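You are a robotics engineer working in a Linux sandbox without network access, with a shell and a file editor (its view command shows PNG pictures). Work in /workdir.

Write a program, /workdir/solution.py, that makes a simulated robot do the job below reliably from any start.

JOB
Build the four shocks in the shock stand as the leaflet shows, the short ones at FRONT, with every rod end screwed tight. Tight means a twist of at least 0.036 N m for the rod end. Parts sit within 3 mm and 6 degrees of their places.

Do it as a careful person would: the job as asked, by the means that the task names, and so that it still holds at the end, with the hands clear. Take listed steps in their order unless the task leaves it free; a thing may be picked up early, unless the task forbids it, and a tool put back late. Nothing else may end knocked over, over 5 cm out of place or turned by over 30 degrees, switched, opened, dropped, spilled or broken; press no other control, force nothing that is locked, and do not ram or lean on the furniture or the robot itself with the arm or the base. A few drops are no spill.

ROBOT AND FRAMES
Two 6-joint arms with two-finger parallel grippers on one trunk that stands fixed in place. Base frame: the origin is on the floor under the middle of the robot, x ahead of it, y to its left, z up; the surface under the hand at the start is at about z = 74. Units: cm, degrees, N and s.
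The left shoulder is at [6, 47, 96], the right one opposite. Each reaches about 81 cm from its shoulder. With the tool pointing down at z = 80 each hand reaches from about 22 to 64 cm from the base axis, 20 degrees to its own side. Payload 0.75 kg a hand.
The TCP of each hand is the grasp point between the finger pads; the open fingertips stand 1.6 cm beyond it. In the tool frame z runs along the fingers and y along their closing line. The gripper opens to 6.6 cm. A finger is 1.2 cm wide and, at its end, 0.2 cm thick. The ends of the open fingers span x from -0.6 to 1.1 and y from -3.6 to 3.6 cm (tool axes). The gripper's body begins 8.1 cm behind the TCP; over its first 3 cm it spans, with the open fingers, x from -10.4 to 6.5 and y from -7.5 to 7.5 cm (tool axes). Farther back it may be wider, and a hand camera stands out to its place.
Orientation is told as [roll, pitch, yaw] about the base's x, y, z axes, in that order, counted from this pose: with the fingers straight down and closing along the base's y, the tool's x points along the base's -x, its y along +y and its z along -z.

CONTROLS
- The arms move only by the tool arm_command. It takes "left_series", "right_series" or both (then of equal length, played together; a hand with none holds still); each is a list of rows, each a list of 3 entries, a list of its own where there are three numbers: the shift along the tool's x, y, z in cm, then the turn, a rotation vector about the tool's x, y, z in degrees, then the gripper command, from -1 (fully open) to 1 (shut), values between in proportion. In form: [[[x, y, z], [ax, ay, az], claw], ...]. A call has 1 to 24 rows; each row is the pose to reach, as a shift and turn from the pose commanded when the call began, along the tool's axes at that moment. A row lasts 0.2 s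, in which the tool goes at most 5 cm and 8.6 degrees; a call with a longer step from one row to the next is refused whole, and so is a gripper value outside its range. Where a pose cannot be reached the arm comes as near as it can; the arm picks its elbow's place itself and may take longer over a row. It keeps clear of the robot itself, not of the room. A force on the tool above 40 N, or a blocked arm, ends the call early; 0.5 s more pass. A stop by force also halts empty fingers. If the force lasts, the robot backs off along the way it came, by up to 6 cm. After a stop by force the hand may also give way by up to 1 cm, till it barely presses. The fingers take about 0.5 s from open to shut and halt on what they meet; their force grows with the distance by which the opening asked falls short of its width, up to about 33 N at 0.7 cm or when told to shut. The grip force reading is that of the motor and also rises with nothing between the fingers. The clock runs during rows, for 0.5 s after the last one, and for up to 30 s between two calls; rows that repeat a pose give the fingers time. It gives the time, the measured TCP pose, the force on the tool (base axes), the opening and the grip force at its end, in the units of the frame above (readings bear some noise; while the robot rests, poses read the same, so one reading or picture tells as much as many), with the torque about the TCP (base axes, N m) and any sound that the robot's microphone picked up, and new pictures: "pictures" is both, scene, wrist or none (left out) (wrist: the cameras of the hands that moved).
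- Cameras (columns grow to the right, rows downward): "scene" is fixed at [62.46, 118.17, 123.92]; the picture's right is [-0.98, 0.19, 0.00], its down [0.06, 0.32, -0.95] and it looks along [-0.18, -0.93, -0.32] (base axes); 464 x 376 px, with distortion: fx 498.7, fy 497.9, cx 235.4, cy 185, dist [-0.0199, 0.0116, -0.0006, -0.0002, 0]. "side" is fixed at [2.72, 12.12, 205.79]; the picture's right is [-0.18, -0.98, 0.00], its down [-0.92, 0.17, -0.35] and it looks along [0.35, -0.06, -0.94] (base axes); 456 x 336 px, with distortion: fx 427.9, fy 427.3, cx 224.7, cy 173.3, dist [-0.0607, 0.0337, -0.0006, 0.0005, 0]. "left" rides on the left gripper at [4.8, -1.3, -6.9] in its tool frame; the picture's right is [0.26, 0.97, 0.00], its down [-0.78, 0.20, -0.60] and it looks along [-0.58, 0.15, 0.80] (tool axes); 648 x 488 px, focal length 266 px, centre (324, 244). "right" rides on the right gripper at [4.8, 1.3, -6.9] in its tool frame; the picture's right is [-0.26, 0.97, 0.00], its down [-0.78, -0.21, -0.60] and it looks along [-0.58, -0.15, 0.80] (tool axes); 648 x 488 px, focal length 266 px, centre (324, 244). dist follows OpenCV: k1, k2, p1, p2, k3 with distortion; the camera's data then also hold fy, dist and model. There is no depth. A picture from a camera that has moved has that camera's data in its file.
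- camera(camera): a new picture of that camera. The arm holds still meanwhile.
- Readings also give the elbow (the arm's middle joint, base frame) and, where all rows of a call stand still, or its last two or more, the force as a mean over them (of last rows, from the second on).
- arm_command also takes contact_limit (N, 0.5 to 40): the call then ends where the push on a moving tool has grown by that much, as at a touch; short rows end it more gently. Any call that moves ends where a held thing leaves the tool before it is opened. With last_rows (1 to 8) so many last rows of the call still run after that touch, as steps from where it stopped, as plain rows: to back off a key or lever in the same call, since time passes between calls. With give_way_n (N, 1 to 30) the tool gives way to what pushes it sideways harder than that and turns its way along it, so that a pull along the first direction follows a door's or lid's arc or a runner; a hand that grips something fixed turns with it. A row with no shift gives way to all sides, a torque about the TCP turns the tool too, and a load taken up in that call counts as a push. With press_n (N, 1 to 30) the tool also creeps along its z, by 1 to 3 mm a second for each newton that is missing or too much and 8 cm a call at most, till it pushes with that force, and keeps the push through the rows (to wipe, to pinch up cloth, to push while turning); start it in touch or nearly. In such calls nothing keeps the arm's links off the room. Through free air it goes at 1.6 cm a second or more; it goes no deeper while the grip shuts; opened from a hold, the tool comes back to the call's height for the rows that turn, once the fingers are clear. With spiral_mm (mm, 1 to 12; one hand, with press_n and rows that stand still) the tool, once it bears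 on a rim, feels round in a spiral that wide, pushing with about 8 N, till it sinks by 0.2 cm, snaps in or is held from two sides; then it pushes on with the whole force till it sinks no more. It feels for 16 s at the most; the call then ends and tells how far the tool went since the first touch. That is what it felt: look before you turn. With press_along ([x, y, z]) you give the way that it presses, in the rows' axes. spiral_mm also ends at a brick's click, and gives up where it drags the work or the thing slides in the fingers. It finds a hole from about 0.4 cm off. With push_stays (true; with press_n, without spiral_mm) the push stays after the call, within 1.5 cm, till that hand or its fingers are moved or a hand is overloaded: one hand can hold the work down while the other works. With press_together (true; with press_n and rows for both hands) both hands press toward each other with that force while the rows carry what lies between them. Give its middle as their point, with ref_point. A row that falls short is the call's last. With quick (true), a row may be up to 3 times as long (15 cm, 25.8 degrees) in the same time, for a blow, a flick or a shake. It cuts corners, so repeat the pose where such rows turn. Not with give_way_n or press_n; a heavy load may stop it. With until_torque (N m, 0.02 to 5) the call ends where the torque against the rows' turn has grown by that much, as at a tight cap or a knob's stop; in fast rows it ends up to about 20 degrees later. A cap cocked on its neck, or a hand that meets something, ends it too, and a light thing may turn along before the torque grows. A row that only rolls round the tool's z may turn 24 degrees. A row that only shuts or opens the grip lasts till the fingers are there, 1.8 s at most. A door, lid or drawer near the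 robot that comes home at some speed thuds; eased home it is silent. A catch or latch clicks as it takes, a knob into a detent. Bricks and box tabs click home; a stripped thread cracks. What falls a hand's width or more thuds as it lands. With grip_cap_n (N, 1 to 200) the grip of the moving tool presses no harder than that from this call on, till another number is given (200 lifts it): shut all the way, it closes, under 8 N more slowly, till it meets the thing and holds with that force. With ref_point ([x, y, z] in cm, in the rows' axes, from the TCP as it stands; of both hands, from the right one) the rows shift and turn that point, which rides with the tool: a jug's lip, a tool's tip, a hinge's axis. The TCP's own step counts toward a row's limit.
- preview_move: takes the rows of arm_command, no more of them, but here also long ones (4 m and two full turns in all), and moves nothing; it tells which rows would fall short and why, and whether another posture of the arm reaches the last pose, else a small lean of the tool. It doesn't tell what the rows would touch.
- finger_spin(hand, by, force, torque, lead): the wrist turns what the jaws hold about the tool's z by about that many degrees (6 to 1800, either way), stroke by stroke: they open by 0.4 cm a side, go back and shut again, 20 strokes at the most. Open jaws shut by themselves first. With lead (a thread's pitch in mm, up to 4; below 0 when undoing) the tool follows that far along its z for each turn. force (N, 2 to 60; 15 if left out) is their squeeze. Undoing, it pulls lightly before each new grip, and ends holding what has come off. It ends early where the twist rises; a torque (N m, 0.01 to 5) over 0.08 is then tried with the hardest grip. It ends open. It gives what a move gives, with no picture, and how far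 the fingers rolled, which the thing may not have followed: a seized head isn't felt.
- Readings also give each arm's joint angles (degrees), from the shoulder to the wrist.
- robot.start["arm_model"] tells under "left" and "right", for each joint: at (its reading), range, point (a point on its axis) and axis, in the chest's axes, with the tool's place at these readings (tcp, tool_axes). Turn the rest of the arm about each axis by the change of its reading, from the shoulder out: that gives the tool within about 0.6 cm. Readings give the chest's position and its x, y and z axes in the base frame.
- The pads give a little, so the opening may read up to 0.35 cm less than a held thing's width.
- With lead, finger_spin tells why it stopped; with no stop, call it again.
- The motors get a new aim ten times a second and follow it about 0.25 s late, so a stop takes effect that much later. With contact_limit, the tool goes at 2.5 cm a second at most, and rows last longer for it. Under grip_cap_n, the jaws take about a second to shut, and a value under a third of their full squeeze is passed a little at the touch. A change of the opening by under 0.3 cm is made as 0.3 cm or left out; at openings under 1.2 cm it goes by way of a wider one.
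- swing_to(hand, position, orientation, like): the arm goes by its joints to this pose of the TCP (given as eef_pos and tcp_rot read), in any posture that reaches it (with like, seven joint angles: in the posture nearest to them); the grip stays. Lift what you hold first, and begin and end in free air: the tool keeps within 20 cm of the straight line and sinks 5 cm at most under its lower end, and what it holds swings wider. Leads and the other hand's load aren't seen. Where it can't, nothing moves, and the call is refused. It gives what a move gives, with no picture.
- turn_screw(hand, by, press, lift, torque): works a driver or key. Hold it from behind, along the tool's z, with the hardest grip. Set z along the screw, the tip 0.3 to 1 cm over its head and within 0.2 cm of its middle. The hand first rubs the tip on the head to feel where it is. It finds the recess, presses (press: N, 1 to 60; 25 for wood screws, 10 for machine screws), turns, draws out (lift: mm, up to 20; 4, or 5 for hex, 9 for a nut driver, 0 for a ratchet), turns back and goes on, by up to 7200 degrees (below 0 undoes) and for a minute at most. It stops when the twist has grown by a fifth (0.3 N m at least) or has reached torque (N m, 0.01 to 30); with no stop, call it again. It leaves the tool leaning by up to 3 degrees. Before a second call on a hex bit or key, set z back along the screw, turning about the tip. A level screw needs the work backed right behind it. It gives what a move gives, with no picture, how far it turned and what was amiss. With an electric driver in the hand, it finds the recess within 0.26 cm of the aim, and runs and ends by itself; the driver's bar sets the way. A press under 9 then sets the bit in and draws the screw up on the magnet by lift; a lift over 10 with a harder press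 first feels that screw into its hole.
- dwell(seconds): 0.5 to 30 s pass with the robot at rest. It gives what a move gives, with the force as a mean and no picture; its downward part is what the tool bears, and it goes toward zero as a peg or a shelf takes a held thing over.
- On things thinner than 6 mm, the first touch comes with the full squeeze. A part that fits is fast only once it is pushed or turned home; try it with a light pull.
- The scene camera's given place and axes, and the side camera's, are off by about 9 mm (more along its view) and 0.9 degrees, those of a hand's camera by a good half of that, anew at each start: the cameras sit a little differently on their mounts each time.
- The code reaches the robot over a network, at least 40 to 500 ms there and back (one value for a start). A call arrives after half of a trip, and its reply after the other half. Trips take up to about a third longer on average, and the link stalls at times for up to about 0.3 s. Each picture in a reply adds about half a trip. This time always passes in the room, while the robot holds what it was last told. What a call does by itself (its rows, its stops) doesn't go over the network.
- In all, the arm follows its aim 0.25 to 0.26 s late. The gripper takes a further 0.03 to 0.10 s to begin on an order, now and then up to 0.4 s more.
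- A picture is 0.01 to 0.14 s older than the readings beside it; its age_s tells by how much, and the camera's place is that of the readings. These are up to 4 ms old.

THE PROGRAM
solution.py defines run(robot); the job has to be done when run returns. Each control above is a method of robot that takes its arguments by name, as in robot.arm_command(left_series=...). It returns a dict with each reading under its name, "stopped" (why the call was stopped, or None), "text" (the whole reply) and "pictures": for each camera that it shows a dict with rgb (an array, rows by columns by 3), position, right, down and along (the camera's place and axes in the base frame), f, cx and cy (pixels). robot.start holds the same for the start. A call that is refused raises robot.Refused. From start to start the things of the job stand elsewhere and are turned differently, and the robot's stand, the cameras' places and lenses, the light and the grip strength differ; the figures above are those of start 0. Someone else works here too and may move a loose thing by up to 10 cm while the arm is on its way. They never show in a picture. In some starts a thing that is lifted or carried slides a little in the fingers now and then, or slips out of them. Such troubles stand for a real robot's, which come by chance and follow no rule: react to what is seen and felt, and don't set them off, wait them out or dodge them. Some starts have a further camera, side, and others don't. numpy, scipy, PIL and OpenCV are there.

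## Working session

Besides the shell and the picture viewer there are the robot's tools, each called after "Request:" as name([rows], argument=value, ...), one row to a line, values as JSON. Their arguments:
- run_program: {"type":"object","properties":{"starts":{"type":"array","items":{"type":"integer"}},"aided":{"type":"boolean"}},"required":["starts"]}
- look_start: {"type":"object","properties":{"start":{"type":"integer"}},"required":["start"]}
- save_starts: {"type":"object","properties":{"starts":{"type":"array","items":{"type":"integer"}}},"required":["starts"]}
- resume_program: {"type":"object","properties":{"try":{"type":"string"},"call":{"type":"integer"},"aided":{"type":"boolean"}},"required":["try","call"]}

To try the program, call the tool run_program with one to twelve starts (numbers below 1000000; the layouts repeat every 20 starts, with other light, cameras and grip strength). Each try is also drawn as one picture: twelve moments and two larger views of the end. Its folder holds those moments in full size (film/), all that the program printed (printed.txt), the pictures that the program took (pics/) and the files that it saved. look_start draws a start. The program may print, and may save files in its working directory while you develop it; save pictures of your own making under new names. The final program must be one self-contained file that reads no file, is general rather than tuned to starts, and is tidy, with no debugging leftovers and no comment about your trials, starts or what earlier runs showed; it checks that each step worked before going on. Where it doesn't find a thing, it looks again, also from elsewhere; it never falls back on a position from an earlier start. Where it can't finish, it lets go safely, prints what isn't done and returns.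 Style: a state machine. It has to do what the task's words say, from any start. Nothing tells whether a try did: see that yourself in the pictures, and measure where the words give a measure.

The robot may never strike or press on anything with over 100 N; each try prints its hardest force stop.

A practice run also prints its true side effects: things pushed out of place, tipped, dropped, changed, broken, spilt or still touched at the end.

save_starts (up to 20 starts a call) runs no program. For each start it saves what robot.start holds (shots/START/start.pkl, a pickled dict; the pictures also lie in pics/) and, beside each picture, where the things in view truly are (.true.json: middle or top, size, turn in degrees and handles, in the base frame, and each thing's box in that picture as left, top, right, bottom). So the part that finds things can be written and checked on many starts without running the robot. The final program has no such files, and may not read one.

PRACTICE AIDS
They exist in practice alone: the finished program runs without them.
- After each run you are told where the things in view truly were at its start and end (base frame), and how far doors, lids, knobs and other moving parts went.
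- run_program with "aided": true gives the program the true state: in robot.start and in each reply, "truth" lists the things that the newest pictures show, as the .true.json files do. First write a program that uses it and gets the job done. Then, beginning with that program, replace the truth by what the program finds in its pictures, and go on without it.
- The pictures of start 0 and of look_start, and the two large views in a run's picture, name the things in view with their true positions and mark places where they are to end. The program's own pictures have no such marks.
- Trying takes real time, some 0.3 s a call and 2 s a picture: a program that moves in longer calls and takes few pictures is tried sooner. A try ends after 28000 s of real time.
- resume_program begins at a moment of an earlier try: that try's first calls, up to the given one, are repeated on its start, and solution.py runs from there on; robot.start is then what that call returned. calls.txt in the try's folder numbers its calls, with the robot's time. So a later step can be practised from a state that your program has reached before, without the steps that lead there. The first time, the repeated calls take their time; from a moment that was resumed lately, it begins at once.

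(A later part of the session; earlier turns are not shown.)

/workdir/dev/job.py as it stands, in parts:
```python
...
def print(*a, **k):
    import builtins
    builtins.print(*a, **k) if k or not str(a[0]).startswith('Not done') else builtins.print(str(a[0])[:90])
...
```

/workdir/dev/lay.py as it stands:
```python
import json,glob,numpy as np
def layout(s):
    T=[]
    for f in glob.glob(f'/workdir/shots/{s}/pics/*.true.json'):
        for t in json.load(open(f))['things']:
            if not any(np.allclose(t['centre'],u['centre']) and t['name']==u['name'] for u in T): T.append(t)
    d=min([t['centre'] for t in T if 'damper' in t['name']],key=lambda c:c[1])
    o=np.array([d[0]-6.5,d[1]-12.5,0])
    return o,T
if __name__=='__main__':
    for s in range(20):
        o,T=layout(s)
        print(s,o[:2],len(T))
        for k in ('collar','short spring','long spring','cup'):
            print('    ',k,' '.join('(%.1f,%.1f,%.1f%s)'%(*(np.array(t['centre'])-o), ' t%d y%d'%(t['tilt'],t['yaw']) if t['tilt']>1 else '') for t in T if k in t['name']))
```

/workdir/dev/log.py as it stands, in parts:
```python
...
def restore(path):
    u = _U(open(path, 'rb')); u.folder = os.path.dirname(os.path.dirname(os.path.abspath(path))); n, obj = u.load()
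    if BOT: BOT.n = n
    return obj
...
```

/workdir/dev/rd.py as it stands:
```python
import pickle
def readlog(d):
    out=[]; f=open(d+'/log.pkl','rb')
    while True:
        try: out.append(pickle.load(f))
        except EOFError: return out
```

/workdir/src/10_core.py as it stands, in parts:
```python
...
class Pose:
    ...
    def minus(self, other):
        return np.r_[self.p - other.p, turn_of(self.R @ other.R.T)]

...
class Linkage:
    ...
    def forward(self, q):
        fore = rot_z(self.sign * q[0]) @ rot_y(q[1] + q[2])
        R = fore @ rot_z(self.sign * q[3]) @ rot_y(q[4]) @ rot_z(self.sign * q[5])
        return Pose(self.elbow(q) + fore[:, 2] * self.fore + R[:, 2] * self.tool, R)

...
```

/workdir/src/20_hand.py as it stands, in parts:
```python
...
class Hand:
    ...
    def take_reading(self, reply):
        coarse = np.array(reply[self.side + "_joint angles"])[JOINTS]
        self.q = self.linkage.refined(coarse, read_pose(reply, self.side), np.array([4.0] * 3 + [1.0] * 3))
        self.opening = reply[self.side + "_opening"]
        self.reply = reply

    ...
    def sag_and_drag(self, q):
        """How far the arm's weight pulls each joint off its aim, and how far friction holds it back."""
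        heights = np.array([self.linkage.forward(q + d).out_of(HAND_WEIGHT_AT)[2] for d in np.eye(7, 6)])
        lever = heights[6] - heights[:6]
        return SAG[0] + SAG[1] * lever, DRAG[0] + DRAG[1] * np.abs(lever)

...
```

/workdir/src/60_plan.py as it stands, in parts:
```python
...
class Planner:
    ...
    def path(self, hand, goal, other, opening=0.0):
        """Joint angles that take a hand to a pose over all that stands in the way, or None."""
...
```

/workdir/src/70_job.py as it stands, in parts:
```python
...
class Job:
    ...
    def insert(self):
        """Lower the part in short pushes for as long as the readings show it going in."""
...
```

```bash
cd /workdir; cat dev/job.py dev/log.py dev/off.py dev/ed.py
```

```text
# ---- dev wrappers for the job ----
STOP_AFTER = globals().get('STOP_AFTER', 99); RESUME = globals().get('RESUME')
MOST_SETBACKS = globals().get('SETBACKS', 6)
def print(*a, **k):
    import builtins
    builtins.print(*a, **k) if k or not str(a[0]).startswith('Not done') else builtins.print(str(a[0])[:90])
def _wrap(cls, name, after):
    f = getattr(cls, name)
    def g(self, *a, **k):
        r = f(self, *a, **k); after(self, r, *a, **k); return r
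    g.__name__ = name; setattr(cls, name, g)
def _fj(h, r, path, **k):
    t = h.calibration.tool(path[-1]); rp = h.reply
    say('   move', h.side[0], len(path), 'to', t.p, 'miss', h.pose().minus(t)[:3], 'dq', h.q - path[-1], 'F', rp[h.side + '_contact_force'], 'T', rp[h.side + '_torque'], 'op', h.opening, rp[h.side + '_finger_force'], rp.get('sound') or '')
    pickle.dump((BOT.n, h.side, path, h.q), open('moves.pkl', 'ab'))
_wrap(Hand, 'follow_joints', _fj)
_wrap(Hand, 'set_opening', lambda h, r, o: say('   opening', h.side[0], o, '->', h.opening, h.reply[h.side + '_finger_force'], h.reply.get('sound') or ''))
_wrap(Hand, 'settle', lambda h, r, goal, point, **k: say('   settled', h.side[0], h.pose().out_of(point) - goal.out_of(point), h.pose().minus(goal)[3:]))
def _truth(job, near, r=3.5):
    T = BOT.truth or []; o = ORIGIN
    if o is None: return ''
    return ['%s %s y%s t%s' % (t['name'], np.array(t['centre']) - o, t.get('yaw'), t.get('tilt')) for t in T if norm((np.array(t['centre']) - o - near)[:2]) < r]
ORIGIN = None
VIEWS = []
def _look(job, v, hand):
    VIEWS.append(v); say('   look', hand.side[0], v.located, v.quality[0], '%.2f' % v.quality[1], v.camera.minus(hand.calibration.camera(v.q)))
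_wrap(Job, 'look', _look)
def _ml(job, r, hand, views):
    p = Part(hand.load.kind, hand.pose() @ hand.held); nominal = job.route.grip.tool.inverse(); c = job.world.cover()
    say('   load', r, 'mid', p.middle(), 'yaw %.0f tilt %.1f' % (bearing(p.pose.R[:, 0]), p.tilt()), 'slid', hand.held.p - nominal.p, 'agree', np.array([p.agreement(v, c) for v in views]).ravel(), _truth(job, p.middle(), 1.5))
    checkpoint((p, views, c), 'load')
_wrap(Job, '_measure_load', _ml)
def _ex(w, r, part, view):
    say('   examine', r, part.kind.name, part.middle(), 'yaw %.0f tilt %.1f' % (bearing(part.pose.R[:, 0]), part.tilt()), np.array(part.agreement(view, w.cover(part))), _truth(None, part.middle(), 1.5))
    checkpoint((part, [view], w.cover(part)), 'examine')
_wrap(World, 'examine', _ex)
_wrap(Job, '_has_caught', lambda j, r, hand, seat: say('   CAUGHT', r, 'rise %.2f' % j.rise, np.array(j.world.trials).ravel(), _truth(j, np.r_[seat.xy, 0], 1.5)))
_wrap(Job, 'setback', lambda j, r, reason: say('SETBACK', reason))
def _state(name):
    f = getattr(Job, name)
    def g(job):
        global ORIGIN
        say('==', name); t0 = time.process_time()
        if name in ('choose', 'tighten', 'insert', 'carry', 'pick', 'recover'): checkpoint((job, ORIGIN), name + '_')
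        if name == 'choose' and (len(job.filled) >= STOP_AFTER): return job.finish
        r = f(job)
        if name == 'survey':
            for p in job.world.loose: say('   ', p.kind.name, p.middle(), 'tilt %.0f sup %.1f' % (p.tilt(), p.support))
            say('   leaflet', job.world.leaflet.corners[0][:2, :2].ravel())
        if name == 'choose' and r == job.approach:
            x = job.route; say('ROUTE', x.hand.side, x.part.kind.name, x.part.middle(), '->', x.seat.xy, x.seat.name, 'cost %.1f lean %.0f' % (x.cost, np.degrees(np.arctan2(-x.grip.tool.R[2, 0], -x.grip.tool.R[2, 2]))), 'cpu %.1f' % (time.process_time() - t0))
        if name == 'check':
            b = job.best; say('CHECK', b.kind.name, b.pose.p - job.route.seat.at(job.route.seat.seated).p, 'tilt %.1f sup %.2f' % (b.tilt(), b.support), 'tries', job.tries, _truth(job, b.middle(), 1.5))
            checkpoint((b, VIEWS[-2:], job.world.cover(job.route.part)), 'check')
        if name == 'tighten': say('TIGHT turns %.2f' % (job.turned / 360))
        return r
    g.__name__ = name; setattr(Job, name, g)
for _n in 'find_stand survey choose search approach pick carry insert release check put_aside lose tighten recover finish'.split(): _state(_n)
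def experiment(robot):
    global ORIGIN
    if RESUME:
        job, ORIGIN = restore(RESUME)
        for h in job.hands: h.__dict__.setdefault('mishaps', [])
        job.setbacks = 0; new = leaflet_steps()
        for a, b in zip(sum(job.steps, []), sum(new, [])): a.__dict__.update(b.__dict__)
        exec(globals().get('PATCH', ''))
        job.run(getattr(job, os.path.basename(RESUME)[5:-5]))
        return
    d = [t['centre'] for t in BOT.truth or [] if 'damper' in t['name']]
    if len(d) == 4: d = min(d, key=lambda c: c[1]); ORIGIN = np.array([d[0] - 6.5, d[1] - 12.5, 0])
    job = Job(robot); job.run(job.find_stand)
# ---- development harness ----
import pickle, traceback, time, sys, os, io
np.set_printoptions(precision=2, suppress=True, linewidth=220)
FILES = {}
class Proxy:
    def __init__(s, robot):
        s._r = robot; s.start = robot.start; s.Refused = robot.Refused; s.n = 0; s.truth = robot.start.get('truth'); s.keep = []
        s.f = open('log.pkl', 'wb'); s.txt = open('log.txt', 'w'); s.t = robot.start.get('t', 0); s._put('start', {}, robot.start)
    def _put(s, name, kw, rep):
        if isinstance(rep, dict):
            s.t = rep.get('t', s.t); s.truth = rep.get('truth') or s.truth
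            for c, p in (rep.get('pictures') or {}).items():
                if c in ('left', 'right'):
                    os.makedirs('p', exist_ok=True); f = 'p/%04d_%s.png' % (s.n, c); cv2.imwrite(f, p['rgb'][:, :, ::-1], [cv2.IMWRITE_PNG_COMPRESSION, 1])
                    FILES[id(p['rgb'])] = f; s.keep.append(p['rgb'])
            rep = dict(rep); rep['pictures'] = {c: {k: v for k, v in p.items() if k != 'rgb'} for c, p in (rep.get('pictures') or {}).items()}
        pickle.dump((s.n, name, kw, rep), s.f); s.f.flush()
    def __getattr__(s, name):
        f = getattr(s._r, name)
        def call(**kw):
            s.n += 1
            try: rep = f(**kw)
            except s.Refused as e:
                s._put(name, kw, str(e)); say('REFUSED', name, e); raise
            s._put(name, kw, rep)
            if rep.get('stopped'): say('stopped:', rep['stopped'])
            return rep
        return call
BOT = None
def say(*a):
    if BOT: print('[%d %.0f]' % (BOT.n, BOT.t), *a, file=BOT.txt, flush=True)
    else: print(*a)
class _P(pickle.Pickler):
    def persistent_id(s, o):
        if o is BOT: return 'robot'
        if isinstance(o, np.ndarray):
            if id(o) in FILES: return 'file:' + FILES[id(o)]
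            if o.dtype == bool and o.shape == (488, 648): return ('mask', cv2.imencode('.png', o.astype(np.uint8))[1].tobytes())
        if type(o).__name__ == 'Kind': return 'kind:' + o.name
    def reducer_override(s, o):
        if isinstance(o, type) and globals().get(o.__name__) is o and o.__module__ == Proxy.__module__: return (eval, ('CLASS:' + o.__name__,))
        return NotImplemented
class _U(pickle.Unpickler):
    def persistent_load(s, i):
        if i == 'robot': return BOT
        if i[0] == 'mask': return cv2.imdecode(np.frombuffer(i[1], np.uint8), 0) > 0
        if i.startswith('kind:'): return [k for k in KINDS if k.name == i[5:]][0]
        f = os.path.join(s.folder, i[5:]); im = cv2.imread(f)[:, :, ::-1].copy(); FILES[id(im)] = f; KEEP.append(im); return im
    def find_class(s, m, n):
        if n == 'eval': return lambda t: globals()[t[6:]]
        return super().find_class(m, n)
KEEP = []
def checkpoint(obj, name):
    os.makedirs('ck', exist_ok=True)
    with open('ck/%04d_%s.pkl' % (BOT.n, name), 'wb') as f: _P(f).dump((BOT.n, obj))
def restore(path):
    u = _U(open(path, 'rb')); u.folder = os.path.dirname(os.path.dirname(os.path.abspath(path))); n, obj = u.load()
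    if BOT: BOT.n = n
    return obj
def run(robot):
    global BOT
    BOT = Proxy(robot); t0 = time.time()
    try: experiment(BOT)
    except Exception:
        say(traceback.format_exc()); print(traceback.format_exc()[-600:])
    say('end; real %.0f s, cpu %.0f s' % (time.time() - t0, time.process_time()))
import sys,glob,pickle,time,os; sys.path.insert(0,'/workdir/dev')
from rd import readlog
exec(''.join(open(f).read() for f in sorted(glob.glob('/workdir/src/[0-9]*.py'))))
np.set_printoptions(precision=2,suppress=True,linewidth=200)
class Rb: pass
def start_of(s):
    rb=Rb(); rb.start=pickle.load(open(f'/workdir/shots/{s%20}/start.pkl','rb')); return rb
def loadviews(d):
    out=[]; f=open(d+'/views.pkl','rb')
    while True:
        try: out.append(pickle.load(f))
        except EOFError: return out
def img(d,n,side): return cv2.imread('%s/p/%04d_%s.png'%(d,n,side))[:,:,::-1].copy()
def proj(cam,P):
    X=cam.into(P); return X[...,:2]/np.maximum(X[...,2:],.3)*265.9+[323.5,243.5]
class Zoom:
    def __init__(s,im,box,k,gamma=.6):
        s.b,s.k=np.array(box),k
        z=cv2.resize(im[box[1]:box[3],box[0]:box[2]].astype(np.uint8),None,fx=k,fy=k,interpolation=cv2.INTER_CUBIC); s.im=np.ascontiguousarray((255*(z/255.)**gamma).astype(np.uint8))
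    def xy(s,uv): return np.rint(np.clip(((np.asarray(uv)+.5-s.b[:2])*s.k-.5)*8,-1e6,1e6)).astype(np.int32)
    def dots(s,uv,c=(0,255,0),r=1):
        for p in s.xy(uv).reshape(-1,2): cv2.circle(s.im,tuple(map(int,p)),int(r*8),c,-1,cv2.LINE_AA,3)
    def hull(s,uv,c=(0,255,0)): cv2.polylines(s.im,[cv2.convexHull(s.xy(uv))],True,c,1,cv2.LINE_AA,3)
    def line(s,uv,c=(0,255,0),closed=False): cv2.polylines(s.im,[s.xy(uv)],closed,c,1,cv2.LINE_AA,3)
    def text(s,t): cv2.putText(s.im,t,(3,12),0,.42,(255,255,0),1,cv2.LINE_AA)
def sheet(ims,cols,out='/workdir/v/m.png'):
    ims=[getattr(i,'im',i) for i in ims]; h=max(i.shape[0] for i in ims); w=max(i.shape[1] for i in ims)
    W=np.zeros((h*((len(ims)+cols-1)//cols),w*cols,3),np.uint8)
    for k,i in enumerate(ims): W[k//cols*h:k//cols*h+i.shape[0],k%cols*w:k%cols*w+i.shape[1]]=i
    cv2.imwrite(out,W[:,:,::-1])
exec(open('/workdir/dev/log.py').read())
from lay import layout
def ck(d,name=''):
    return restore(sorted(glob.glob(f'/workdir/runs/{d}/ck/*{name}*'))[-1])
def draw(view,part,cover,half=45,k=3,reach=2):
    c=view.project(part.middle()); c=np.clip(np.rint(c).astype(int),half,view.size-half)
    z=Zoom(np.clip(view.rgb*view.gain,0,255),(c[0]-half,c[1]-half,c[0]+half,c[1]+half),k,.8)
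    local,n,pc=part.outline(view); z.dots(view.project(part.pose.out_of(local)),(255,0,255),.7)
    local,uv,n,sought,seen=part._match(view,cover,reach)
    if len(uv): z.dots(uv,(0,255,0),.9)
    z.text('%.2f %.2f'%part.agreement(view,cover)); return z
def truth_part(s,name,i):
    o,T=layout(s%20); t=[t for t in T if name in t['name']][i]; kind=[k for k in KINDS if k.name in t['name']][0]
    R=rot_z(t['yaw']+(90 if t['tilt']>80 else 0))@rot_y(t['tilt']); return Part(kind,Pose(np.array(t['centre'])-o-R@kind.middle,R))
def sub(f,a,b,n=1):
    f=f if f.startswith('/') else '/workdir/'+([x for x in __import__('glob').glob('src/%s*'%f,root_dir='/workdir')] or [f])[0]
    s=open(f).read(); c=s.count(a); assert c>=1,(f,a); assert n==0 or c==1,(f,a,c); open(f,'w').write(s.replace(a,b))
```

```bash
cd /workdir; grep -n "tighten" runs/014_start0/log.txt; awk '/== tighten/{f=1} f' runs/014_start0/log.txt | cut -c1-260 | (head -14; echo ...; tail -42)
```

```text
59:[460 958] == tighten
[460 958] == tighten
[461 964]    move l 15 to [ -5.76  48.9  103.96] miss [-0.14  0.    0.1 ] dq [-0.05 -0.32  0.16  0.08  0.08 -0.23] F [2.1, -0.8, -0.2] T [0.02, 0.04, -0.1] op 6.57 0.0 
[462 969]    move r 15 to [-0.04 -2.26 93.43] miss [ 0.02  0.09 -0.15] dq [ 0.01  0.59 -0.82  0.11  0.44  0.08] F [-6.5, -5.5, -3.2] T [0.01, -0.11, -0.02] op 2.37 0.2 
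[463 971]    move r 5 to [-0.04 -2.26 89.93] miss [ 0.04  0.1  -0.16] dq [ 0.02  0.53 -0.7   0.05  0.31 -0.09] F [2.5, 3.5, -0.9] T [-0.03, -0.1, -0.1] op 2.37 0.1 
[463 971]    settled r [ 0.04  0.1  -0.16] [-0.05  0.12  0.16]
[464 978]    move r 16 to [ 0.14 -2.43 89.63] miss [ 0.08 -0.07  0.16] dq [-0.1  -0.2   0.07 -0.01 -0.01 -0.4 ] F [3.3, 4.1, 1.4] T [-0.02, 0.12, 0.1] op 1.23 32.9 
[465 983]    move r 16 to [-0.04 -2.26 89.91] miss [-0.03 -0.02  0.02] dq [ 0.01  0.06 -0.16 -0.03  0.25  0.08] F [1.1, 0.7, -0.2] T [-0.09, 0.04, -0.02] op 2.43 0.1 
[465 983]    settled r [-0.03 -0.03  0.02] [-0.13  0.11 -0.03]
[466 989]    move r 16 to [ 0.14 -2.43 89.61] miss [-0.05  0.02  0.32] dq [ 0.09 -0.1  -0.43 -0.09  0.55 -0.08] F [-5.7, -7.3, 0.2] T [-0.03, -0.13, -0.01] op 1.08 32.9 
[467 994]    move r 16 to [-0.04 -2.26 89.89] miss [-0.03 -0.01 -0.11] dq [-0.06  0.42 -0.58  0.21  0.59  0.18] F [-2.8, -3.0, -1.7] T [0.12, -0.02, 0.01] op 2.37 0.0 
[467 994]    settled r [-0.04 -0.01 -0.11] [-0.15  0.47 -0.16]
[468 1000]    move r 16 to [ 0.14 -2.43 89.59] miss [-0.   -0.02 -0.02] dq [-0.03  0.31 -0.56  0.05  0.57 -0.13] F [-3.6, -3.8, 0.1] T [0.17, -0.02, 0.06] op 1.23 33.2 
[469 1005]    move r 16 to [-0.04 -2.26 89.86] miss [-0.06  0.1  -0.06] dq [ 0.06  0.37 -0.56  0.17  0.42  0.12] F [-6.2, -5.8, -2.1] T [0.01, -0.05, -0.06] op 2.43 0.1 
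[469 1005]    settled r [-0.07  0.1  -0.06] [-0.03  0.29 -0.01]
...
[531 1265]    look r True 53 0.77 [-0.01 -0.02  0.   -0.03  0.02 -0.01]
[531 1265]    examine True rod end [-11.53 -27.53  76.2 ] yaw 88 tilt 0.0 [1.   0.82] []
[531 1265] == pick
[532 1269]    move r 6 to [-11.53 -27.28  78.67] miss [-0.08  0.03  0.02] dq [ 0.14 -0.12  0.14 -0.05 -0.08  0.2 ] F [1.1, -0.1, -1.7] T [0.05, -0.1, 0.02] op 2.19 0.0 
[532 1269]    settled r [-0.08  0.03  0.02] [-0.   -0.05 -0.02]
[533 1270]    move r 1 to [-11.54 -27.28  77.77] miss [0.03 0.08 0.12] dq [ 0.1  -0.22  0.02 -0.04 -0.04  0.35] F [3.9, 1.9, -1.5] T [-0.02, 0.06, 0.05] op 2.19 0.0 
[534 1272]    move r 1 to [-11.53 -27.27  77.77] miss [-0.04  0.05  0.12] dq [ 0.03 -0.23  0.03  0.23  0.18 -0.27] F [0.0, -2.0, -0.7] T [0.07, -0.07, 0.0] op 2.19 0.2 
[535 1273]    move r 1 to [-11.53 -27.27  77.77] miss [0.04 0.07 0.1 ] dq [-0.02 -0.17  0.02  0.28 -0.07 -0.25] F [0.0, -0.2, -0.2] T [0.01, 0.01, 0.03] op 2.19 0.1 
[535 1273]    settled r [0.04 0.07 0.1 ] [-0.07 -0.39 -0.03]
[536 1274]    opening r 0.0 -> 0.57 33.1 
[537 1276]    move r 4 to [-11.53 -27.21  80.87] miss [-0.08  0.02 -0.11] dq [ 0.15  0.14  0.08 -0.11 -0.12  0.31] F [3.9, 2.2, -1.6] T [-0.04, 0.11, 0.03] op 0.57 33.4 
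[537 1276] == carry
[539 1284]    move r 25 to [ 0.22 -6.97 92.07] miss [-0.07  0.1   0.11] dq [ 0.18 -0.09 -0.03 -0.15  0.01  0.31] F [-0.9, -0.9, 0.3] T [-0.06, 0.0, -0.09] op 0.57 33.2 
[540 1284]    look r True 97 0.68 [-0.03 -0.    0.   -0.01  0.04  0.02]
[541 1289]    move l 15 to [-4.35  4.35 98.15] miss [-0.06  0.08  0.34] dq [ 0.06 -0.5   0.12 -0.63 -0.03  0.9 ] F [1.0, 0.9, 0.0] T [0.05, 0.08, -0.06] op 6.57 0.0 
[542 1289]    look l True 41 1.00 [-0.01  0.   -0.    0.01  0.02 -0.01]
[542 1289]    load True mid [-0.01 -7.17 90.6 ] yaw 44 tilt 0.3 slid [ 0.09 -0.08  0.  ] agree [0.33 0.92 0.43 0.98] ['spring collar [ 0.  -7.2 78.7] y-79.0 t0', 'long spring [ 0.  -7.1 82.9] y90.0 t0', 'long damper [ 0.  -7.2 82. ] y-90.0 t0', 'spring cup [ 0
[542 1289] == insert
[543 1291]    move r 1 to [ 0.19 -6.87 91.23] miss [-0.02 -0.08  0.04] dq [-0.06 -0.06  0.02  0.04  0.21 -0.23] F [-4.5, -3.9, -2.7] T [0.05, -0.1, -0.02] op 0.57 33.6 
[544 1292]    move r 1 to [ 0.2  -6.87 91.23] miss [-0.06  0.04  0.06] dq [ 0.    0.14 -0.37  0.2   0.45 -0.03] F [0.7, 0.6, -0.5] T [0.13, -0.04, -0.01] op 0.57 33.3 
[545 1294]    move r 1 to [ 0.21 -6.86 91.23] miss [-0.02 -0.07  0.07] dq [-0.   -0.05 -0.04 -0.1   0.23 -0.04] F [-0.9, -2.3, -1.3] T [0.05, -0.01, 0.06] op 0.57 32.9 
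[546 1295]    move r 1 to [ 0.21 -6.86 91.23] miss [-0.03  0.   -0.13] dq [0.01 0.13 0.01 0.04 0.03 0.24] F [-3.7, -3.8, -2.0] T [0.03, -0.04, 0.02] op 0.57 33.0 
[546 1295]    settled r [-0.04 -0.   -0.13] [-0.86  1.11 -0.25]
[547 1298]    move r 4 to [ 0.16 -6.9  90.18] miss [0.06 0.01 0.44] dq [-0.01 -0.21 -0.48 -0.06  0.52 -0.09] F [-0.5, -1.5, 1.6] T [-0.12, 0.11, 0.04] op 0.57 32.8 
[548 1299]    move r 1 to [ 0.19 -6.91 91.28] miss [-0.05 -0.01 -0.06] dq [-0.    0.05  0.03  0.09  0.09 -0.  ] F [6.6, 5.4, 0.3] T [-0.1, 0.21, 0.02] op 0.57 33.3 
[548 1299]    settled r [-0.06 -0.02 -0.06] [ 0.26 -0.14 -0.01]
[549 1299]    look l True 40 1.00 [-0.01  0.   -0.    0.01  0.02 -0.02]
[550 1299]    look r True 89 0.66 [-0.02 -0.   -0.   -0.01  0.02  0.  ]
[551 1302]    move r 3 to [ 0.22 -6.89 90.33] miss [-0.05 -0.02  0.33] dq [ 0.02 -0.6   0.46 -0.01 -0.27  0.01] F [7.8, 7.9, 5.1] T [-0.27, 0.27, -0.02] op 0.57 33.0 
[551 1302]    CAUGHT True rise 0.57 [0.67 0.51 0.65 0.67 0.66 0.16 0.67 0.57] ['spring collar [ 0.1 -7.1 78.7] y-79.0 t0', 'long spring [ 0.  -7.1 82.9] y91.0 t0', 'long damper [ 0.1 -7.2 82. ] y-90.0 t0', 'spring cup [ 0.  -7.1 86.7] y-73.0 t0']
[551 1302] == release
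[552 1303]    opening r 1.62 -> 1.59 0.1 
[553 1305]    move r 3 to [ 0.16 -6.99 93.11] miss [ 0.04  0.07 -0.2 ] dq [-0.    0.17  0.08  0.07 -0.33  0.02] F [1.4, 2.9, -0.1] T [0.05, -0.07, 0.03] op 1.59 0.0 
[553 1305] == check
[554 1305]    look l True 41 0.95 [-0.01  0.   -0.    0.01  0.02 -0.02]
[555 1305]    look r True 76 0.52 [-0.02 -0.01  0.   -0.02  0.02  0.01]
[555 1305] CHECK rod end [0.05 0.02 0.32] tilt 0.6 sup 0.88 tries 0 ['spring collar [ 0.1 -7.1 78.7] y-79.0 t0', 'long spring [ 0.1 -7.1 82.9] y91.0 t0', 'long damper [ 0.1 -7.2 82. ] y-90.0 t0', 'spring cup [ 0.1 -7.1 86.7] y-73.0 t0']
[555 1305] == choose
[555 1305] == finish
[556 1311]    move l 15 to [ -5.76  48.9  103.96] miss [-0.34  0.07  0.03] dq [-0.19 -0.7   0.72  0.1  -0.11  0.1 ] F [-1.6, 0.9, -1.1] T [0.04, 0.09, 0.05] op 6.57 0.0 
[557 1315]    move r 15 to [ -5.88 -45.29 103.86] miss [ 0.17 -0.12  0.04] dq [-0.09  0.26 -0.36 -0.19  0.03 -0.19] F [4.0, -0.2, 0.9] T [0.04, -0.02, 0.08] op 1.59 0.0 
[557 1315] end; real 1327 s, cpu 9 s
```

```bash
cd /workdir; awk '/== tighten/{f=1} f' runs/014_start0/log.txt | cut -c1-220 | sed -n '55,95p'; python3 - <<'E'
import sys; sys.path.insert(0,'/workdir/dev')
from rd import readlog
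for n,name,kw,rep in readlog('/workdir/runs/014_start0'):
    if isinstance(rep,dict) and rep.get('stopped'): print(n,name,rep['text'][:900]); print()
E
```

```text
[499 1149]    move r 16 to [ 0.14 -2.43 89.31] miss [-0.08  0.05  0.25] dq [ 0.13 -0.   -0.47 -0.1   0.57 -0.1 ] F [-8.1, -9.8, -2.6] T [0.14, -0.02, -0.03] op 1.11 33.3 
[500 1154]    move r 16 to [-0.04 -2.26 89.58] miss [-0.03 -0.09  0.27] dq [-0.03 -0.26 -0.02 -0.03  0.37  0.37] F [-7.2, -6.5, -1.3] T [0.06, 0.01, -0.06] op 2.43 0.1 
[501 1155]    move r 1 to [-0.04 -2.26 89.58] miss [0.   0.07 0.49] dq [-0.01 -0.17 -0.59  0.17  0.54 -0.02] F [3.8, 3.9, 1.3] T [-0.02, 0.06, 0.02] op 2.43 0.0 
[502 1157]    move r 1 to [-0.04 -2.26 89.58] miss [-0.07 -0.08 -0.06] dq [ 0.   -0.05  0.19 -0.02  0.1   0.15] F [-6.9, -6.3, -2.7] T [0.09, -0.11, 0.02] op 2.43 0.0 
[502 1157]    settled r [-0.07 -0.08 -0.06] [-0.3   0.44 -0.09]
[503 1164]    move r 16 to [ 0.14 -2.43 89.28] miss [0.14 0.06 0.41] dq [-0.07 -0.08 -0.6   0.02  0.28 -0.38] F [9.0, 11.2, 4.5] T [-0.09, 0.16, -0.01] op 1.02 32.8 
[504 1168]    move r 16 to [-0.04 -2.26 89.56] miss [0.05 0.01 0.49] dq [-0.02 -0.03 -0.89 -0.03  0.86  0.09] F [-7.0, -7.5, 0.3] T [-0.02, 0.09, 0.04] op 2.43 0.1 
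[505 1170]    move r 1 to [-0.04 -2.26 89.56] miss [-0.04  0.02  0.09] dq [ 0.    0.47 -1.07  0.11  1.05 -0.1 ] F [-6.7, -6.3, -3.0] T [0.0, -0.12, 0.04] op 2.43 0.1 
[505 1170]    settled r [-0.06  0.01  0.09] [-0.45  0.69  0.32]
[506 1176]    move r 16 to [ 0.14 -2.43 89.26] miss [-0.01 -0.07  0.49] dq [ 0.05 -0.4  -0.17 -0.24  0.51  0.01] F [-7.9, -9.7, 0.3] T [0.08, -0.15, 0.07] op 1.02 32.6 
[507 1181]    move r 16 to [-0.04 -2.26 89.54] miss [ 0.02 -0.08  0.24] dq [-0.11 -0.   -0.45  0.08  0.63 -0.02] F [-5.2, -4.9, -1.3] T [0.06, 0.04, 0.05] op 2.43 0.1 
[508 1183]    move r 1 to [-0.03 -2.27 89.54] miss [0.01 0.02 0.52] dq [-0.   -0.15 -0.69  0.    0.74  0.08] F [-5.1, -6.1, 0.2] T [-0.05, 0.04, 0.08] op 2.43 0.0 
[509 1184]    move r 1 to [-0.03 -2.26 89.54] miss [-0.05 -0.03 -0.06] dq [ 0.02  0.21 -0.29 -0.01  0.41  0.04] F [3.0, 2.7, -0.6] T [0.06, -0.03, -0.02] op 2.43 0.0 
[509 1184]    settled r [-0.06 -0.04 -0.06] [-0.38  0.78  0.13]
[510 1191]    move r 16 to [ 0.14 -2.43 89.24] miss [0.01 0.05 0.23] dq [ 0.07 -0.18 -0.07 -0.13  0.03 -0.32] F [8.4, 9.1, 4.0] T [-0.14, 0.19, 0.09] op 1.11 32.6 
[511 1196]    move r 16 to [-0.04 -2.26 89.53] miss [-0.01 -0.02 -0.03] dq [ 0.    0.15 -0.24 -0.04  0.26  0.07] F [-1.7, -1.5, -0.5] T [0.12, -0.03, -0.07] op 2.4 0.0 
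[511 1196]    settled r [-0.01 -0.02 -0.03] [-0.15  0.11 -0.03]
[512 1202]    move r 16 to [ 0.14 -2.43 89.23] miss [0.08 0.03 0.24] dq [-0.    0.07 -0.57 -0.11  0.39 -0.13] F [4.8, 7.4, 2.1] T [-0.15, 0.21, -0.07] op 1.02 32.8 
[513 1207]    move r 16 to [-0.04 -2.26 89.53] miss [-0.02 -0.12 -0.15] dq [-0.07  0.31 -0.31 -0.03  0.54  0.06] F [-6.5, -6.8, -3.6] T [0.12, -0.03, 0.04] op 2.43 0.1 
[513 1207]    settled r [-0.03 -0.14 -0.15] [-0.39  0.36 -0.04]
[514 1212]    move r 16 to [ 0.14 -2.43 89.23] miss [0.01 0.03 0.29] dq [ 0.01 -0.13 -0.29  0.01  0.27 -0.12] F [2.0, 2.4, 0.6] T [-0.09, 0.12, -0.07] op 1.02 32.9 
[515 1217]    move r 16 to [-0.04 -2.26 89.53] miss [-0.07 -0.13 -0.01] dq [-0.08 -0.03  0.07  0.1   0.35  0.06] F [-2.1, -1.6, -1.6] T [0.11, -0.02, -0.1] op 2.43 0.1 
[516 1219]    move r 1 to [-0.04 -2.27 89.53] miss [-0.    0.   -0.01] dq [-0.02  0.02 -0.    0.07 -0.   -0.2 ] F [9.0, 8.2, 1.0] T [-0.12, 0.0, -0.01] op 2.43 0.1 
[516 1219]    settled r [-0.    0.01 -0.01] [0.21 0.14 0.18]
[517 1227]    move r 16 to [ 0.14 -2.43 89.23] miss [-0.01  0.06  0.25] dq [ 0.08 -0.05 -0.36 -0.11  0.3  -0.33] F [4.6, 5.5, 3.0] T [-0.01, 0.05, 0.11] op 1.11 33.0 
[518 1232]    move r 16 to [-0.04 -2.26 89.53] miss [-0.01  0.09  0.32] dq [ 0.09 -0.06 -0.5  -0.07  0.38  0.18] F [4.9, 3.8, 1.2] T [-0.12, 0.05, -0.07] op 2.4 0.1 
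[519 1233]    move r 1 to [-0.05 -2.25 89.53] miss [-0.09 -0.02 -0.09] dq [ 0.01  0.16 -0.14  0.1   0.33 -0.09] F [-2.1, -2.1, -1.4] T [0.06, -0.07, -0.03] op 2.4 0.2 
[519 1233]    settled r [-0.1  -0.03 -0.09] [-0.47  0.29  0.16]
[520 1241] stopped: stopped in row 17 (right hand): the torque grew by the amount asked; the commanded pose is now the measured one
[520 1241]    move r 16 to [ 0.14 -2.43 89.23] miss [-0.02  0.14  0.19] dq [ 0.14 -0.5   0.63 -0.12 -0.81 -4.89] F [6.5, 10.1, 3.3] T [-0.22, 0.16, -0.01] op 1.02 32.9 
[521 1246]    move r 16 to [-0.06 -2.27 89.53] miss [0.06 0.18 1.63] dq [-0.1  -1.34 -0.46  0.53  0.37 -0.05] F [-9.0, -8.4, -3.1] T [0.04, -0.1, -0.06] op 2.43 0.1 
[522 1247]    move r 1 to [-0.06 -2.28 89.54] miss [0.06 0.31 1.96] dq [-0.   -1.33 -1.11  0.51  0.78 -0.33] F [-9.4, -8.9, -0.7] T [0.02, -0.01, 0.0] op 2.43 0.1 
[523 1248]    move r 1 to [-0.06 -2.28 89.54] miss [0.16 0.3  1.65] dq [-0.03 -1.23 -0.72  0.38  0.17 -0.13] F [7.9, 8.5, 2.7] T [-0.08, 0.09, -0.04] op 2.43 0.0 
[523 1248]    settled r [0.16 0.32 1.66] [ 1.2  -0.35  0.25]
[524 1250] stopped: stopped in row 4 (right hand): the torque grew by the amount asked; the commanded pose is now the measured one
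[524 1250]    move r 17 to [ 0.14 -2.43 89.23] miss [-0.15  0.5   1.98] dq [  -5.51   -3.11    2.19   17.65   -2.35 -119.49] F [-10.8, -10.1, -0.4] T [-0.01, -0.14, -0.04] op 1.2 32.9 
[525 1252]    opening r 3.0 -> 3.0 0.0 
[526 1254]    move r 4 to [ 0.02 -1.89 94.91] miss [0.13 0.27 1.37] dq [-0.03 -0.95 -0.65  0.37 -0.23 -0.13] F [9.0, 9.5, 1.8] T [-0.12, 0.04, -0.12] op 3.0 0.0 
[526 1254] TIGHT turns 7.36
[526 1254] == choose
[526 1254] ROUTE right rod end [-11.5  -27.52  76.2 ] -> [ 0.  -7.2] the rod end of shock 4 cost 0.4 lean 5 cpu 0.6
520 arm_command t: 1240.9
left_eef_pos: [39.05, 47.09, 103.99]
left_tcp_rot: [-0.1, -0.3, 0.3]
left_contact_force: [-0.7, -0.6, 0.3]
left_torque: [0.0, 0.0, -0.01]
left_opening: 6.57
left_finger_force: 0.2
left_joint angles: [-0.2, -5.5, 0.0, 100.2, 0.1, 85.1, 0.0]
left_elbow: [9.01, 47.01, 126.4]
right_eef_pos: [45.18, -4.14, 89.5]
right_tcp_rot: [1.3, -9.4, -10.7]
right_contact_force: [6.5, 10.1, 3.3]
right_torque: [-0.22, 0.16, -0.01]
right_opening: 1.02
right_finger_force: 32.9
right_joint angles: [50.1, 47.5, 0.0, 47.6, -7.6, 79.2, 61.7]
right_elbow: [22.8, -26.9, 111.9]
right joints allow a turn about the tool's z of: [110.0, -230.0]
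chest position: [-0.0, 0.02, 96.0]
chest axes: [[1.0, 0.0, 0.0001], [0.0, 1.0, 0.0], [-0.0001, 0.0, 1.0]]
stopped in row 17 (right hand): the torque grew by the amount asked; the commanded pose is now the measured one

524 arm_command t: 1250.5
left_eef_pos: [39.05, 47.09, 103.99]
left_tcp_rot: [-0.1, -0.3, 0.3]
left_contact_force: [-0.9, -0.9, 0.4]
left_torque: [0.0, 0.0, -0.01]
left_opening: 6.57
left_finger_force: 0.0
left_joint angles: [-0.2, -5.5, 0.0, 100.2, 0.1, 85.1, 0.0]
left_elbow: [9.01, 47.01, 126.4]
right_eef_pos: [45.12, -3.75, 91.46]
right_tcp_rot: [-0.3, -13.0, 95.9]
right_contact_force: [-10.8, -10.1, -0.4]
right_torque: [-0.01, -0.14, -0.04]
right_opening: 1.2
right_finger_force: 32.9
right_joint angles: [44.5, 44.9, 0.0, 49.2, 10.1, 77.7, -52.9]
right_elbow: [24.08, -29.19, 112.99]
right joints allow a turn about the tool's z of: [220.0, -120.0]
chest position: [0.01, 0.02, 96.0]
chest axes: [[1.0, 0.0, 0.0], [0.0, 1.0, 0.0], [0.0, 0.0, 1.0]]
stopped in row 4 (right hand): the torque grew by the amount asked; the commanded pose is now the measured one
```

```bash
cd /workdir; cat > /tmp/a.py <<'E'
exec(open('/workdir/dev/off.py').read())
job,o=restore('/workdir/runs/014_start0/ck/0460_tighten_.pkl')
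h=job.hands[1]
L=[x for x in readlog('/workdir/runs/014_start0')]
for n,name,kw,rep in L:
    if n in (519,520,521,524,527,528):
        if name=='camera': continue
        h.take_reading(rep); sag,drag=h.sag_and_drag(h.q)
        print(n,name,h.q,'sag',sag,'drag',drag,h.linkage.forward(h.q-sag).minus(h.linkage.forward(h.q)))
E
python3 /tmp/a.py; grep -h -A3 "stopped:" runs/01[0-3]_start*/log.txt | cut -c1-200 | head -60
```

```text
519 arm_command [ 44.21  48.39  45.8   10.42  81.41 -61.69] sag [ 0.    1.38  0.52 -0.21  0.04  0.  ] drag [0.26 0.85 0.38 0.14 0.14 0.32] [ 0.19  0.29  1.7   1.5  -1.24 -0.02]
520 arm_command [50.13 47.5  47.62 -7.63 79.22 61.74] sag [0.   1.38 0.52 0.16 0.05 0.  ] drag [0.26 0.85 0.38 0.14 0.14 0.32] [ 0.27  0.24  1.7   1.39 -1.37  0.02]
521 arm_command [ 43.9   47.48  44.41  11.42  82.51 -66.49] sag [ 0.    1.38  0.52 -0.23  0.05  0.  ] drag [0.26 0.85 0.38 0.14 0.14 0.32] [ 0.15  0.26  1.71  1.51 -1.24 -0.01]
524 arm_command [ 44.49  44.9   49.17  10.14  77.68 -52.86] sag [ 0.    1.37  0.53 -0.2   0.07  0.  ] drag [0.26 0.85 0.38 0.14 0.14 0.32] [ 0.17  0.26  1.72  1.52 -1.27 -0.02]
527 swing_to [ 44.41  43.9   41.53  10.4   84.32 -52.04] sag [ 0.    1.37  0.53 -0.21  0.08  0.  ] drag [0.26 0.85 0.38 0.14 0.14 0.32] [ 0.05  0.15  1.74  1.54 -1.27  0.  ]
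528 arm_command [ 31.41   5.11 127.28   3.36  42.18 -12.37] sag [ 0.    0.69  0.44 -0.04  0.07  0.  ] drag [0.26 0.45 0.38 0.14 0.14 0.32] [ 0.39  0.24  0.59  0.65 -1.01 -0.03]
[15 33] stopped: stopped in row 23 (right hand): the arm was blocked (upper arm on something outside); the commanded pose is now the measured one
[15 33] SETBACK the right arm stopped: stopped in row 23 (right hand): the arm was blocked (upper arm on something outside); the commanded pose is now the measured one
[15 33] == recover
[15 33] == survey
[17 39]    move r 18 to [-1.43 -4.59 97.95] miss [-0.02 -0.06  0.1 ] dq [-0.02 -0.13 -0.03  0.16  0.18 -0.22] F [1.6, -5.6, -2.2] T [0.06, 0.04, 0.06] op 6.6 0.0 
--
[35 78] stopped: stopped in row 10 (right hand): the arm was blocked (upper arm on something outside); the commanded pose is now the measured one
[35 78] SETBACK the right arm stopped: stopped in row 10 (right hand): the arm was blocked (upper arm on something outside); the commanded pose is now the measured one
[35 78] == recover
[35 78] == survey
[37 84]    move r 15 to [-1.43 -4.59 97.95] miss [ 0.23 -0.13 -0.06] dq [-0.25 -0.34  0.6  -0.04 -0.36 -0.2 ] F [0.5, -3.0, -2.5] T [0.08, 0.06, 0.02] op 6.6 0.0 
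--
[55 124] stopped: stopped in row 10 (right hand): the arm was blocked (upper arm on something outside); the commanded pose is now the measured one
[55 124] SETBACK the right arm stopped: stopped in row 10 (right hand): the arm was blocked (upper arm on something outside); the commanded pose is now the measured one
[55 124] == recover
[55 124] == survey
[57 129]    move r 15 to [-1.43 -4.59 97.95] miss [ 0.16 -0.16  0.07] dq [-0.18 -0.46  0.5   0.03 -0.19 -0.03] F [0.9, -1.6, -0.6] T [-0.01, 0.04, 0.07] op 6.6 0.0 
--
[75 168] stopped: stopped in row 10 (right hand): the arm was blocked (upper arm on something outside); the commanded pose is now the measured one
[75 168] SETBACK the right arm stopped: stopped in row 10 (right hand): the arm was blocked (upper arm on something outside); the commanded pose is now the measured one
[75 168] == recover
[75 168] == survey
[77 174]    move r 15 to [-1.43 -4.59 97.95] miss [ 0.19 -0.14 -0.  ] dq [-0.24 -0.29  0.39  0.06 -0.07 -0.21] F [2.1, -4.7, -2.0] T [0.08, 0.1, -0.06] op 6.6 0.1 
--
[95 214] stopped: stopped in row 9 (right hand): the arm was blocked (upper arm on something outside); the commanded pose is now the measured one
[95 214] SETBACK the right arm stopped: stopped in row 9 (right hand): the arm was blocked (upper arm on something outside); the commanded pose is now the measured one
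[95 214] == recover
[95 214] == survey
[97 219]    move r 15 to [-1.43 -4.59 97.95] miss [ 0.06 -0.24 -0.14] dq [-0.08 -0.38  0.78  0.14 -0.38 -0.  ] F [0.0, -0.9, -2.0] T [0.01, -0.04, -0.07] op 6.6 0.1 
--
[115 259] stopped: stopped in row 9 (right hand): the arm was blocked (upper arm on something outside); the commanded pose is now the measured one
[115 259] SETBACK the right arm stopped: stopped in row 9 (right hand): the arm was blocked (upper arm on something outside); the commanded pose is now the measured one
[115 259] == recover
[115 259] == survey
[117 264]    move r 15 to [-1.43 -4.59 97.95] miss [ 0.22 -0.03 -0.11] dq [-0.25  0.1   0.04 -0.05  0.15 -0.1 ] F [1.3, -1.1, -1.9] T [0.08, 0.08, -0.03] op 6.6 0.0 
--
[135 304] stopped: stopped in row 10 (right hand): the arm was blocked (upper arm on something outside); the commanded pose is now the measured one
[135 304] SETBACK the right arm stopped: stopped in row 10 (right hand): the arm was blocked (upper arm on something outside); the commanded pose is now the measured one
[135 304] == recover
[135 304] == survey
[137 309]    move r 15 to [-1.43 -4.59 97.95] miss [ 0.05  0.1  -0.19] dq [-0.09  0.29 -0.01  0.   -0.23 -0.18] F [-0.7, 2.5, -0.4] T [0.04, 0.05, -0.05] op 6.6 0.1 
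--
[155 349] stopped: stopped in row 10 (right hand): the arm was blocked (upper arm on something outside); the commanded pose is now the measured one
[155 349] SETBACK the right arm stopped: stopped in row 10 (right hand): the arm was blocked (upper arm on something outside); the commanded pose is now the measured one
[155 349] == recover
[155 349] == survey
[157 355]    move r 15 to [-1.43 -4.59 97.95] miss [ 0.01 -0.18  0.09] dq [ 0.03 -0.33  0.27 -0.02  0.13 -0.01] F [0.7, -2.8, -1.0] T [0.0, 0.08, 0.02] op 6.6 0.0 
--
[175 395] stopped: stopped in row 10 (right hand): the arm was blocked (upper arm on something outside); the commanded pose is now the measured one
[175 395] SETBACK the right arm stopped: stopped in row 10 (right hand): the arm was blocked (upper arm on something outside); the commanded pose is now the measured one
[175 395] == recover
[175 395] == survey
[177 400]    move r 15 to [-1.43 -4.59 97.95] miss [-0.15 -0.08  0.  ] dq [ 0.15 -0.03  0.02  0.15  0.13  0.02] F [0.7, -3.9, -2.5] T [0.05, 0.05, -0.03] op 6.6 0.0 
--
[195 440] stopped: stopped in row 10 (right hand): the arm was blocked (upper arm on something outside); the commanded pose is now the measured one
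[195 440] SETBACK the right arm stopped: stopped in row 10 (right hand): the arm was blocked (upper arm on something outside); the commanded pose is now the measured one
[195 440] == recover
[195 440] == survey
[197 446]    move r 15 to [-1.43 -4.59 97.95] miss [ 0.13 -0.11 -0.04] dq [-0.09 -0.09  0.18 -0.13  0.13  0.1 ] F [1.1, -4.6, -2.2] T [0.06, 0.04, -0.08] op 6.6 0.0 
--
```

```bash
cd /workdir; grep -n -B4 "CAUGHT" runs/014_start0/log.txt | cut -c1-200; ls runs/014_start0/ck; cat dev/rd.py
```

```text
46-[453 952]    settled r [-0.15 -0.15 -0.51] [-0.08  0.25  0.12]
47-[454 952]    look l True 60 0.88 [-0.   -0.   -0.    0.01  0.   -0.  ]
48-[455 952]    look r True 92 0.65 [ 0.01  0.01 -0.    0.   -0.02  0.01]
49-[456 955]    move r 3 to [ 0.25 -2.08 90.37] miss [ 0.   -0.05  0.3 ] dq [-0.01 -0.29 -0.02 -0.07  0.2   0.19] F [-5.5, -6.7, -0.2] T [0.08, 0.02, 0.02] op 0.57 32.8 
50:[456 955]    CAUGHT True rise 0.18 [ 0.63  0.39  0.64  0.43  0.59 -0.19  0.75  0.18] ['spring collar [ 0.1 -2.3 78.7] y171.0 t1', 'long damper [ 0.1 -2.3 82. ] y-90.0 t1', 'spring cup [ 0.1 -2.3 86
--
185-[548 1299]    settled r [-0.06 -0.02 -0.06] [ 0.26 -0.14 -0.01]
186-[549 1299]    look l True 40 1.00 [-0.01  0.   -0.    0.01  0.02 -0.02]
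187-[550 1299]    look r True 89 0.66 [-0.02 -0.   -0.   -0.01  0.02  0.  ]
188-[551 1302]    move r 3 to [ 0.22 -6.89 90.33] miss [-0.05 -0.02  0.33] dq [ 0.02 -0.6   0.46 -0.01 -0.27  0.01] F [7.8, 7.9, 5.1] T [-0.27, 0.27, -0.02] op 0.57 33.0 
189:[551 1302]    CAUGHT True rise 0.57 [0.67 0.51 0.65 0.67 0.66 0.16 0.67 0.57] ['spring collar [ 0.1 -7.1 78.7] y-79.0 t0', 'long spring [ 0.  -7.1 82.9] y91.0 t0', 'long damper [ 0.1 -7.2 82. ] y-
0424_choose_.pkl
0426_examine.pkl
0428_examine.pkl
0428_pick_.pkl
0433_carry_.pkl
0439_insert_.pkl
0439_load.pkl
0445_carry_.pkl
0448_insert_.pkl
0448_load.pkl
0460_check.pkl
0460_choose_.pkl
0460_tighten_.pkl
0526_choose_.pkl
0529_examine.pkl
0531_examine.pkl
0531_pick_.pkl
0537_carry_.pkl
0542_insert_.pkl
0542_load.pkl
0555_check.pkl
0555_choose_.pkl
import pickle
def readlog(d):
    out=[]; f=open(d+'/log.pkl','rb')
    while True:
        try: out.append(pickle.load(f))
        except EOFError: return out
```

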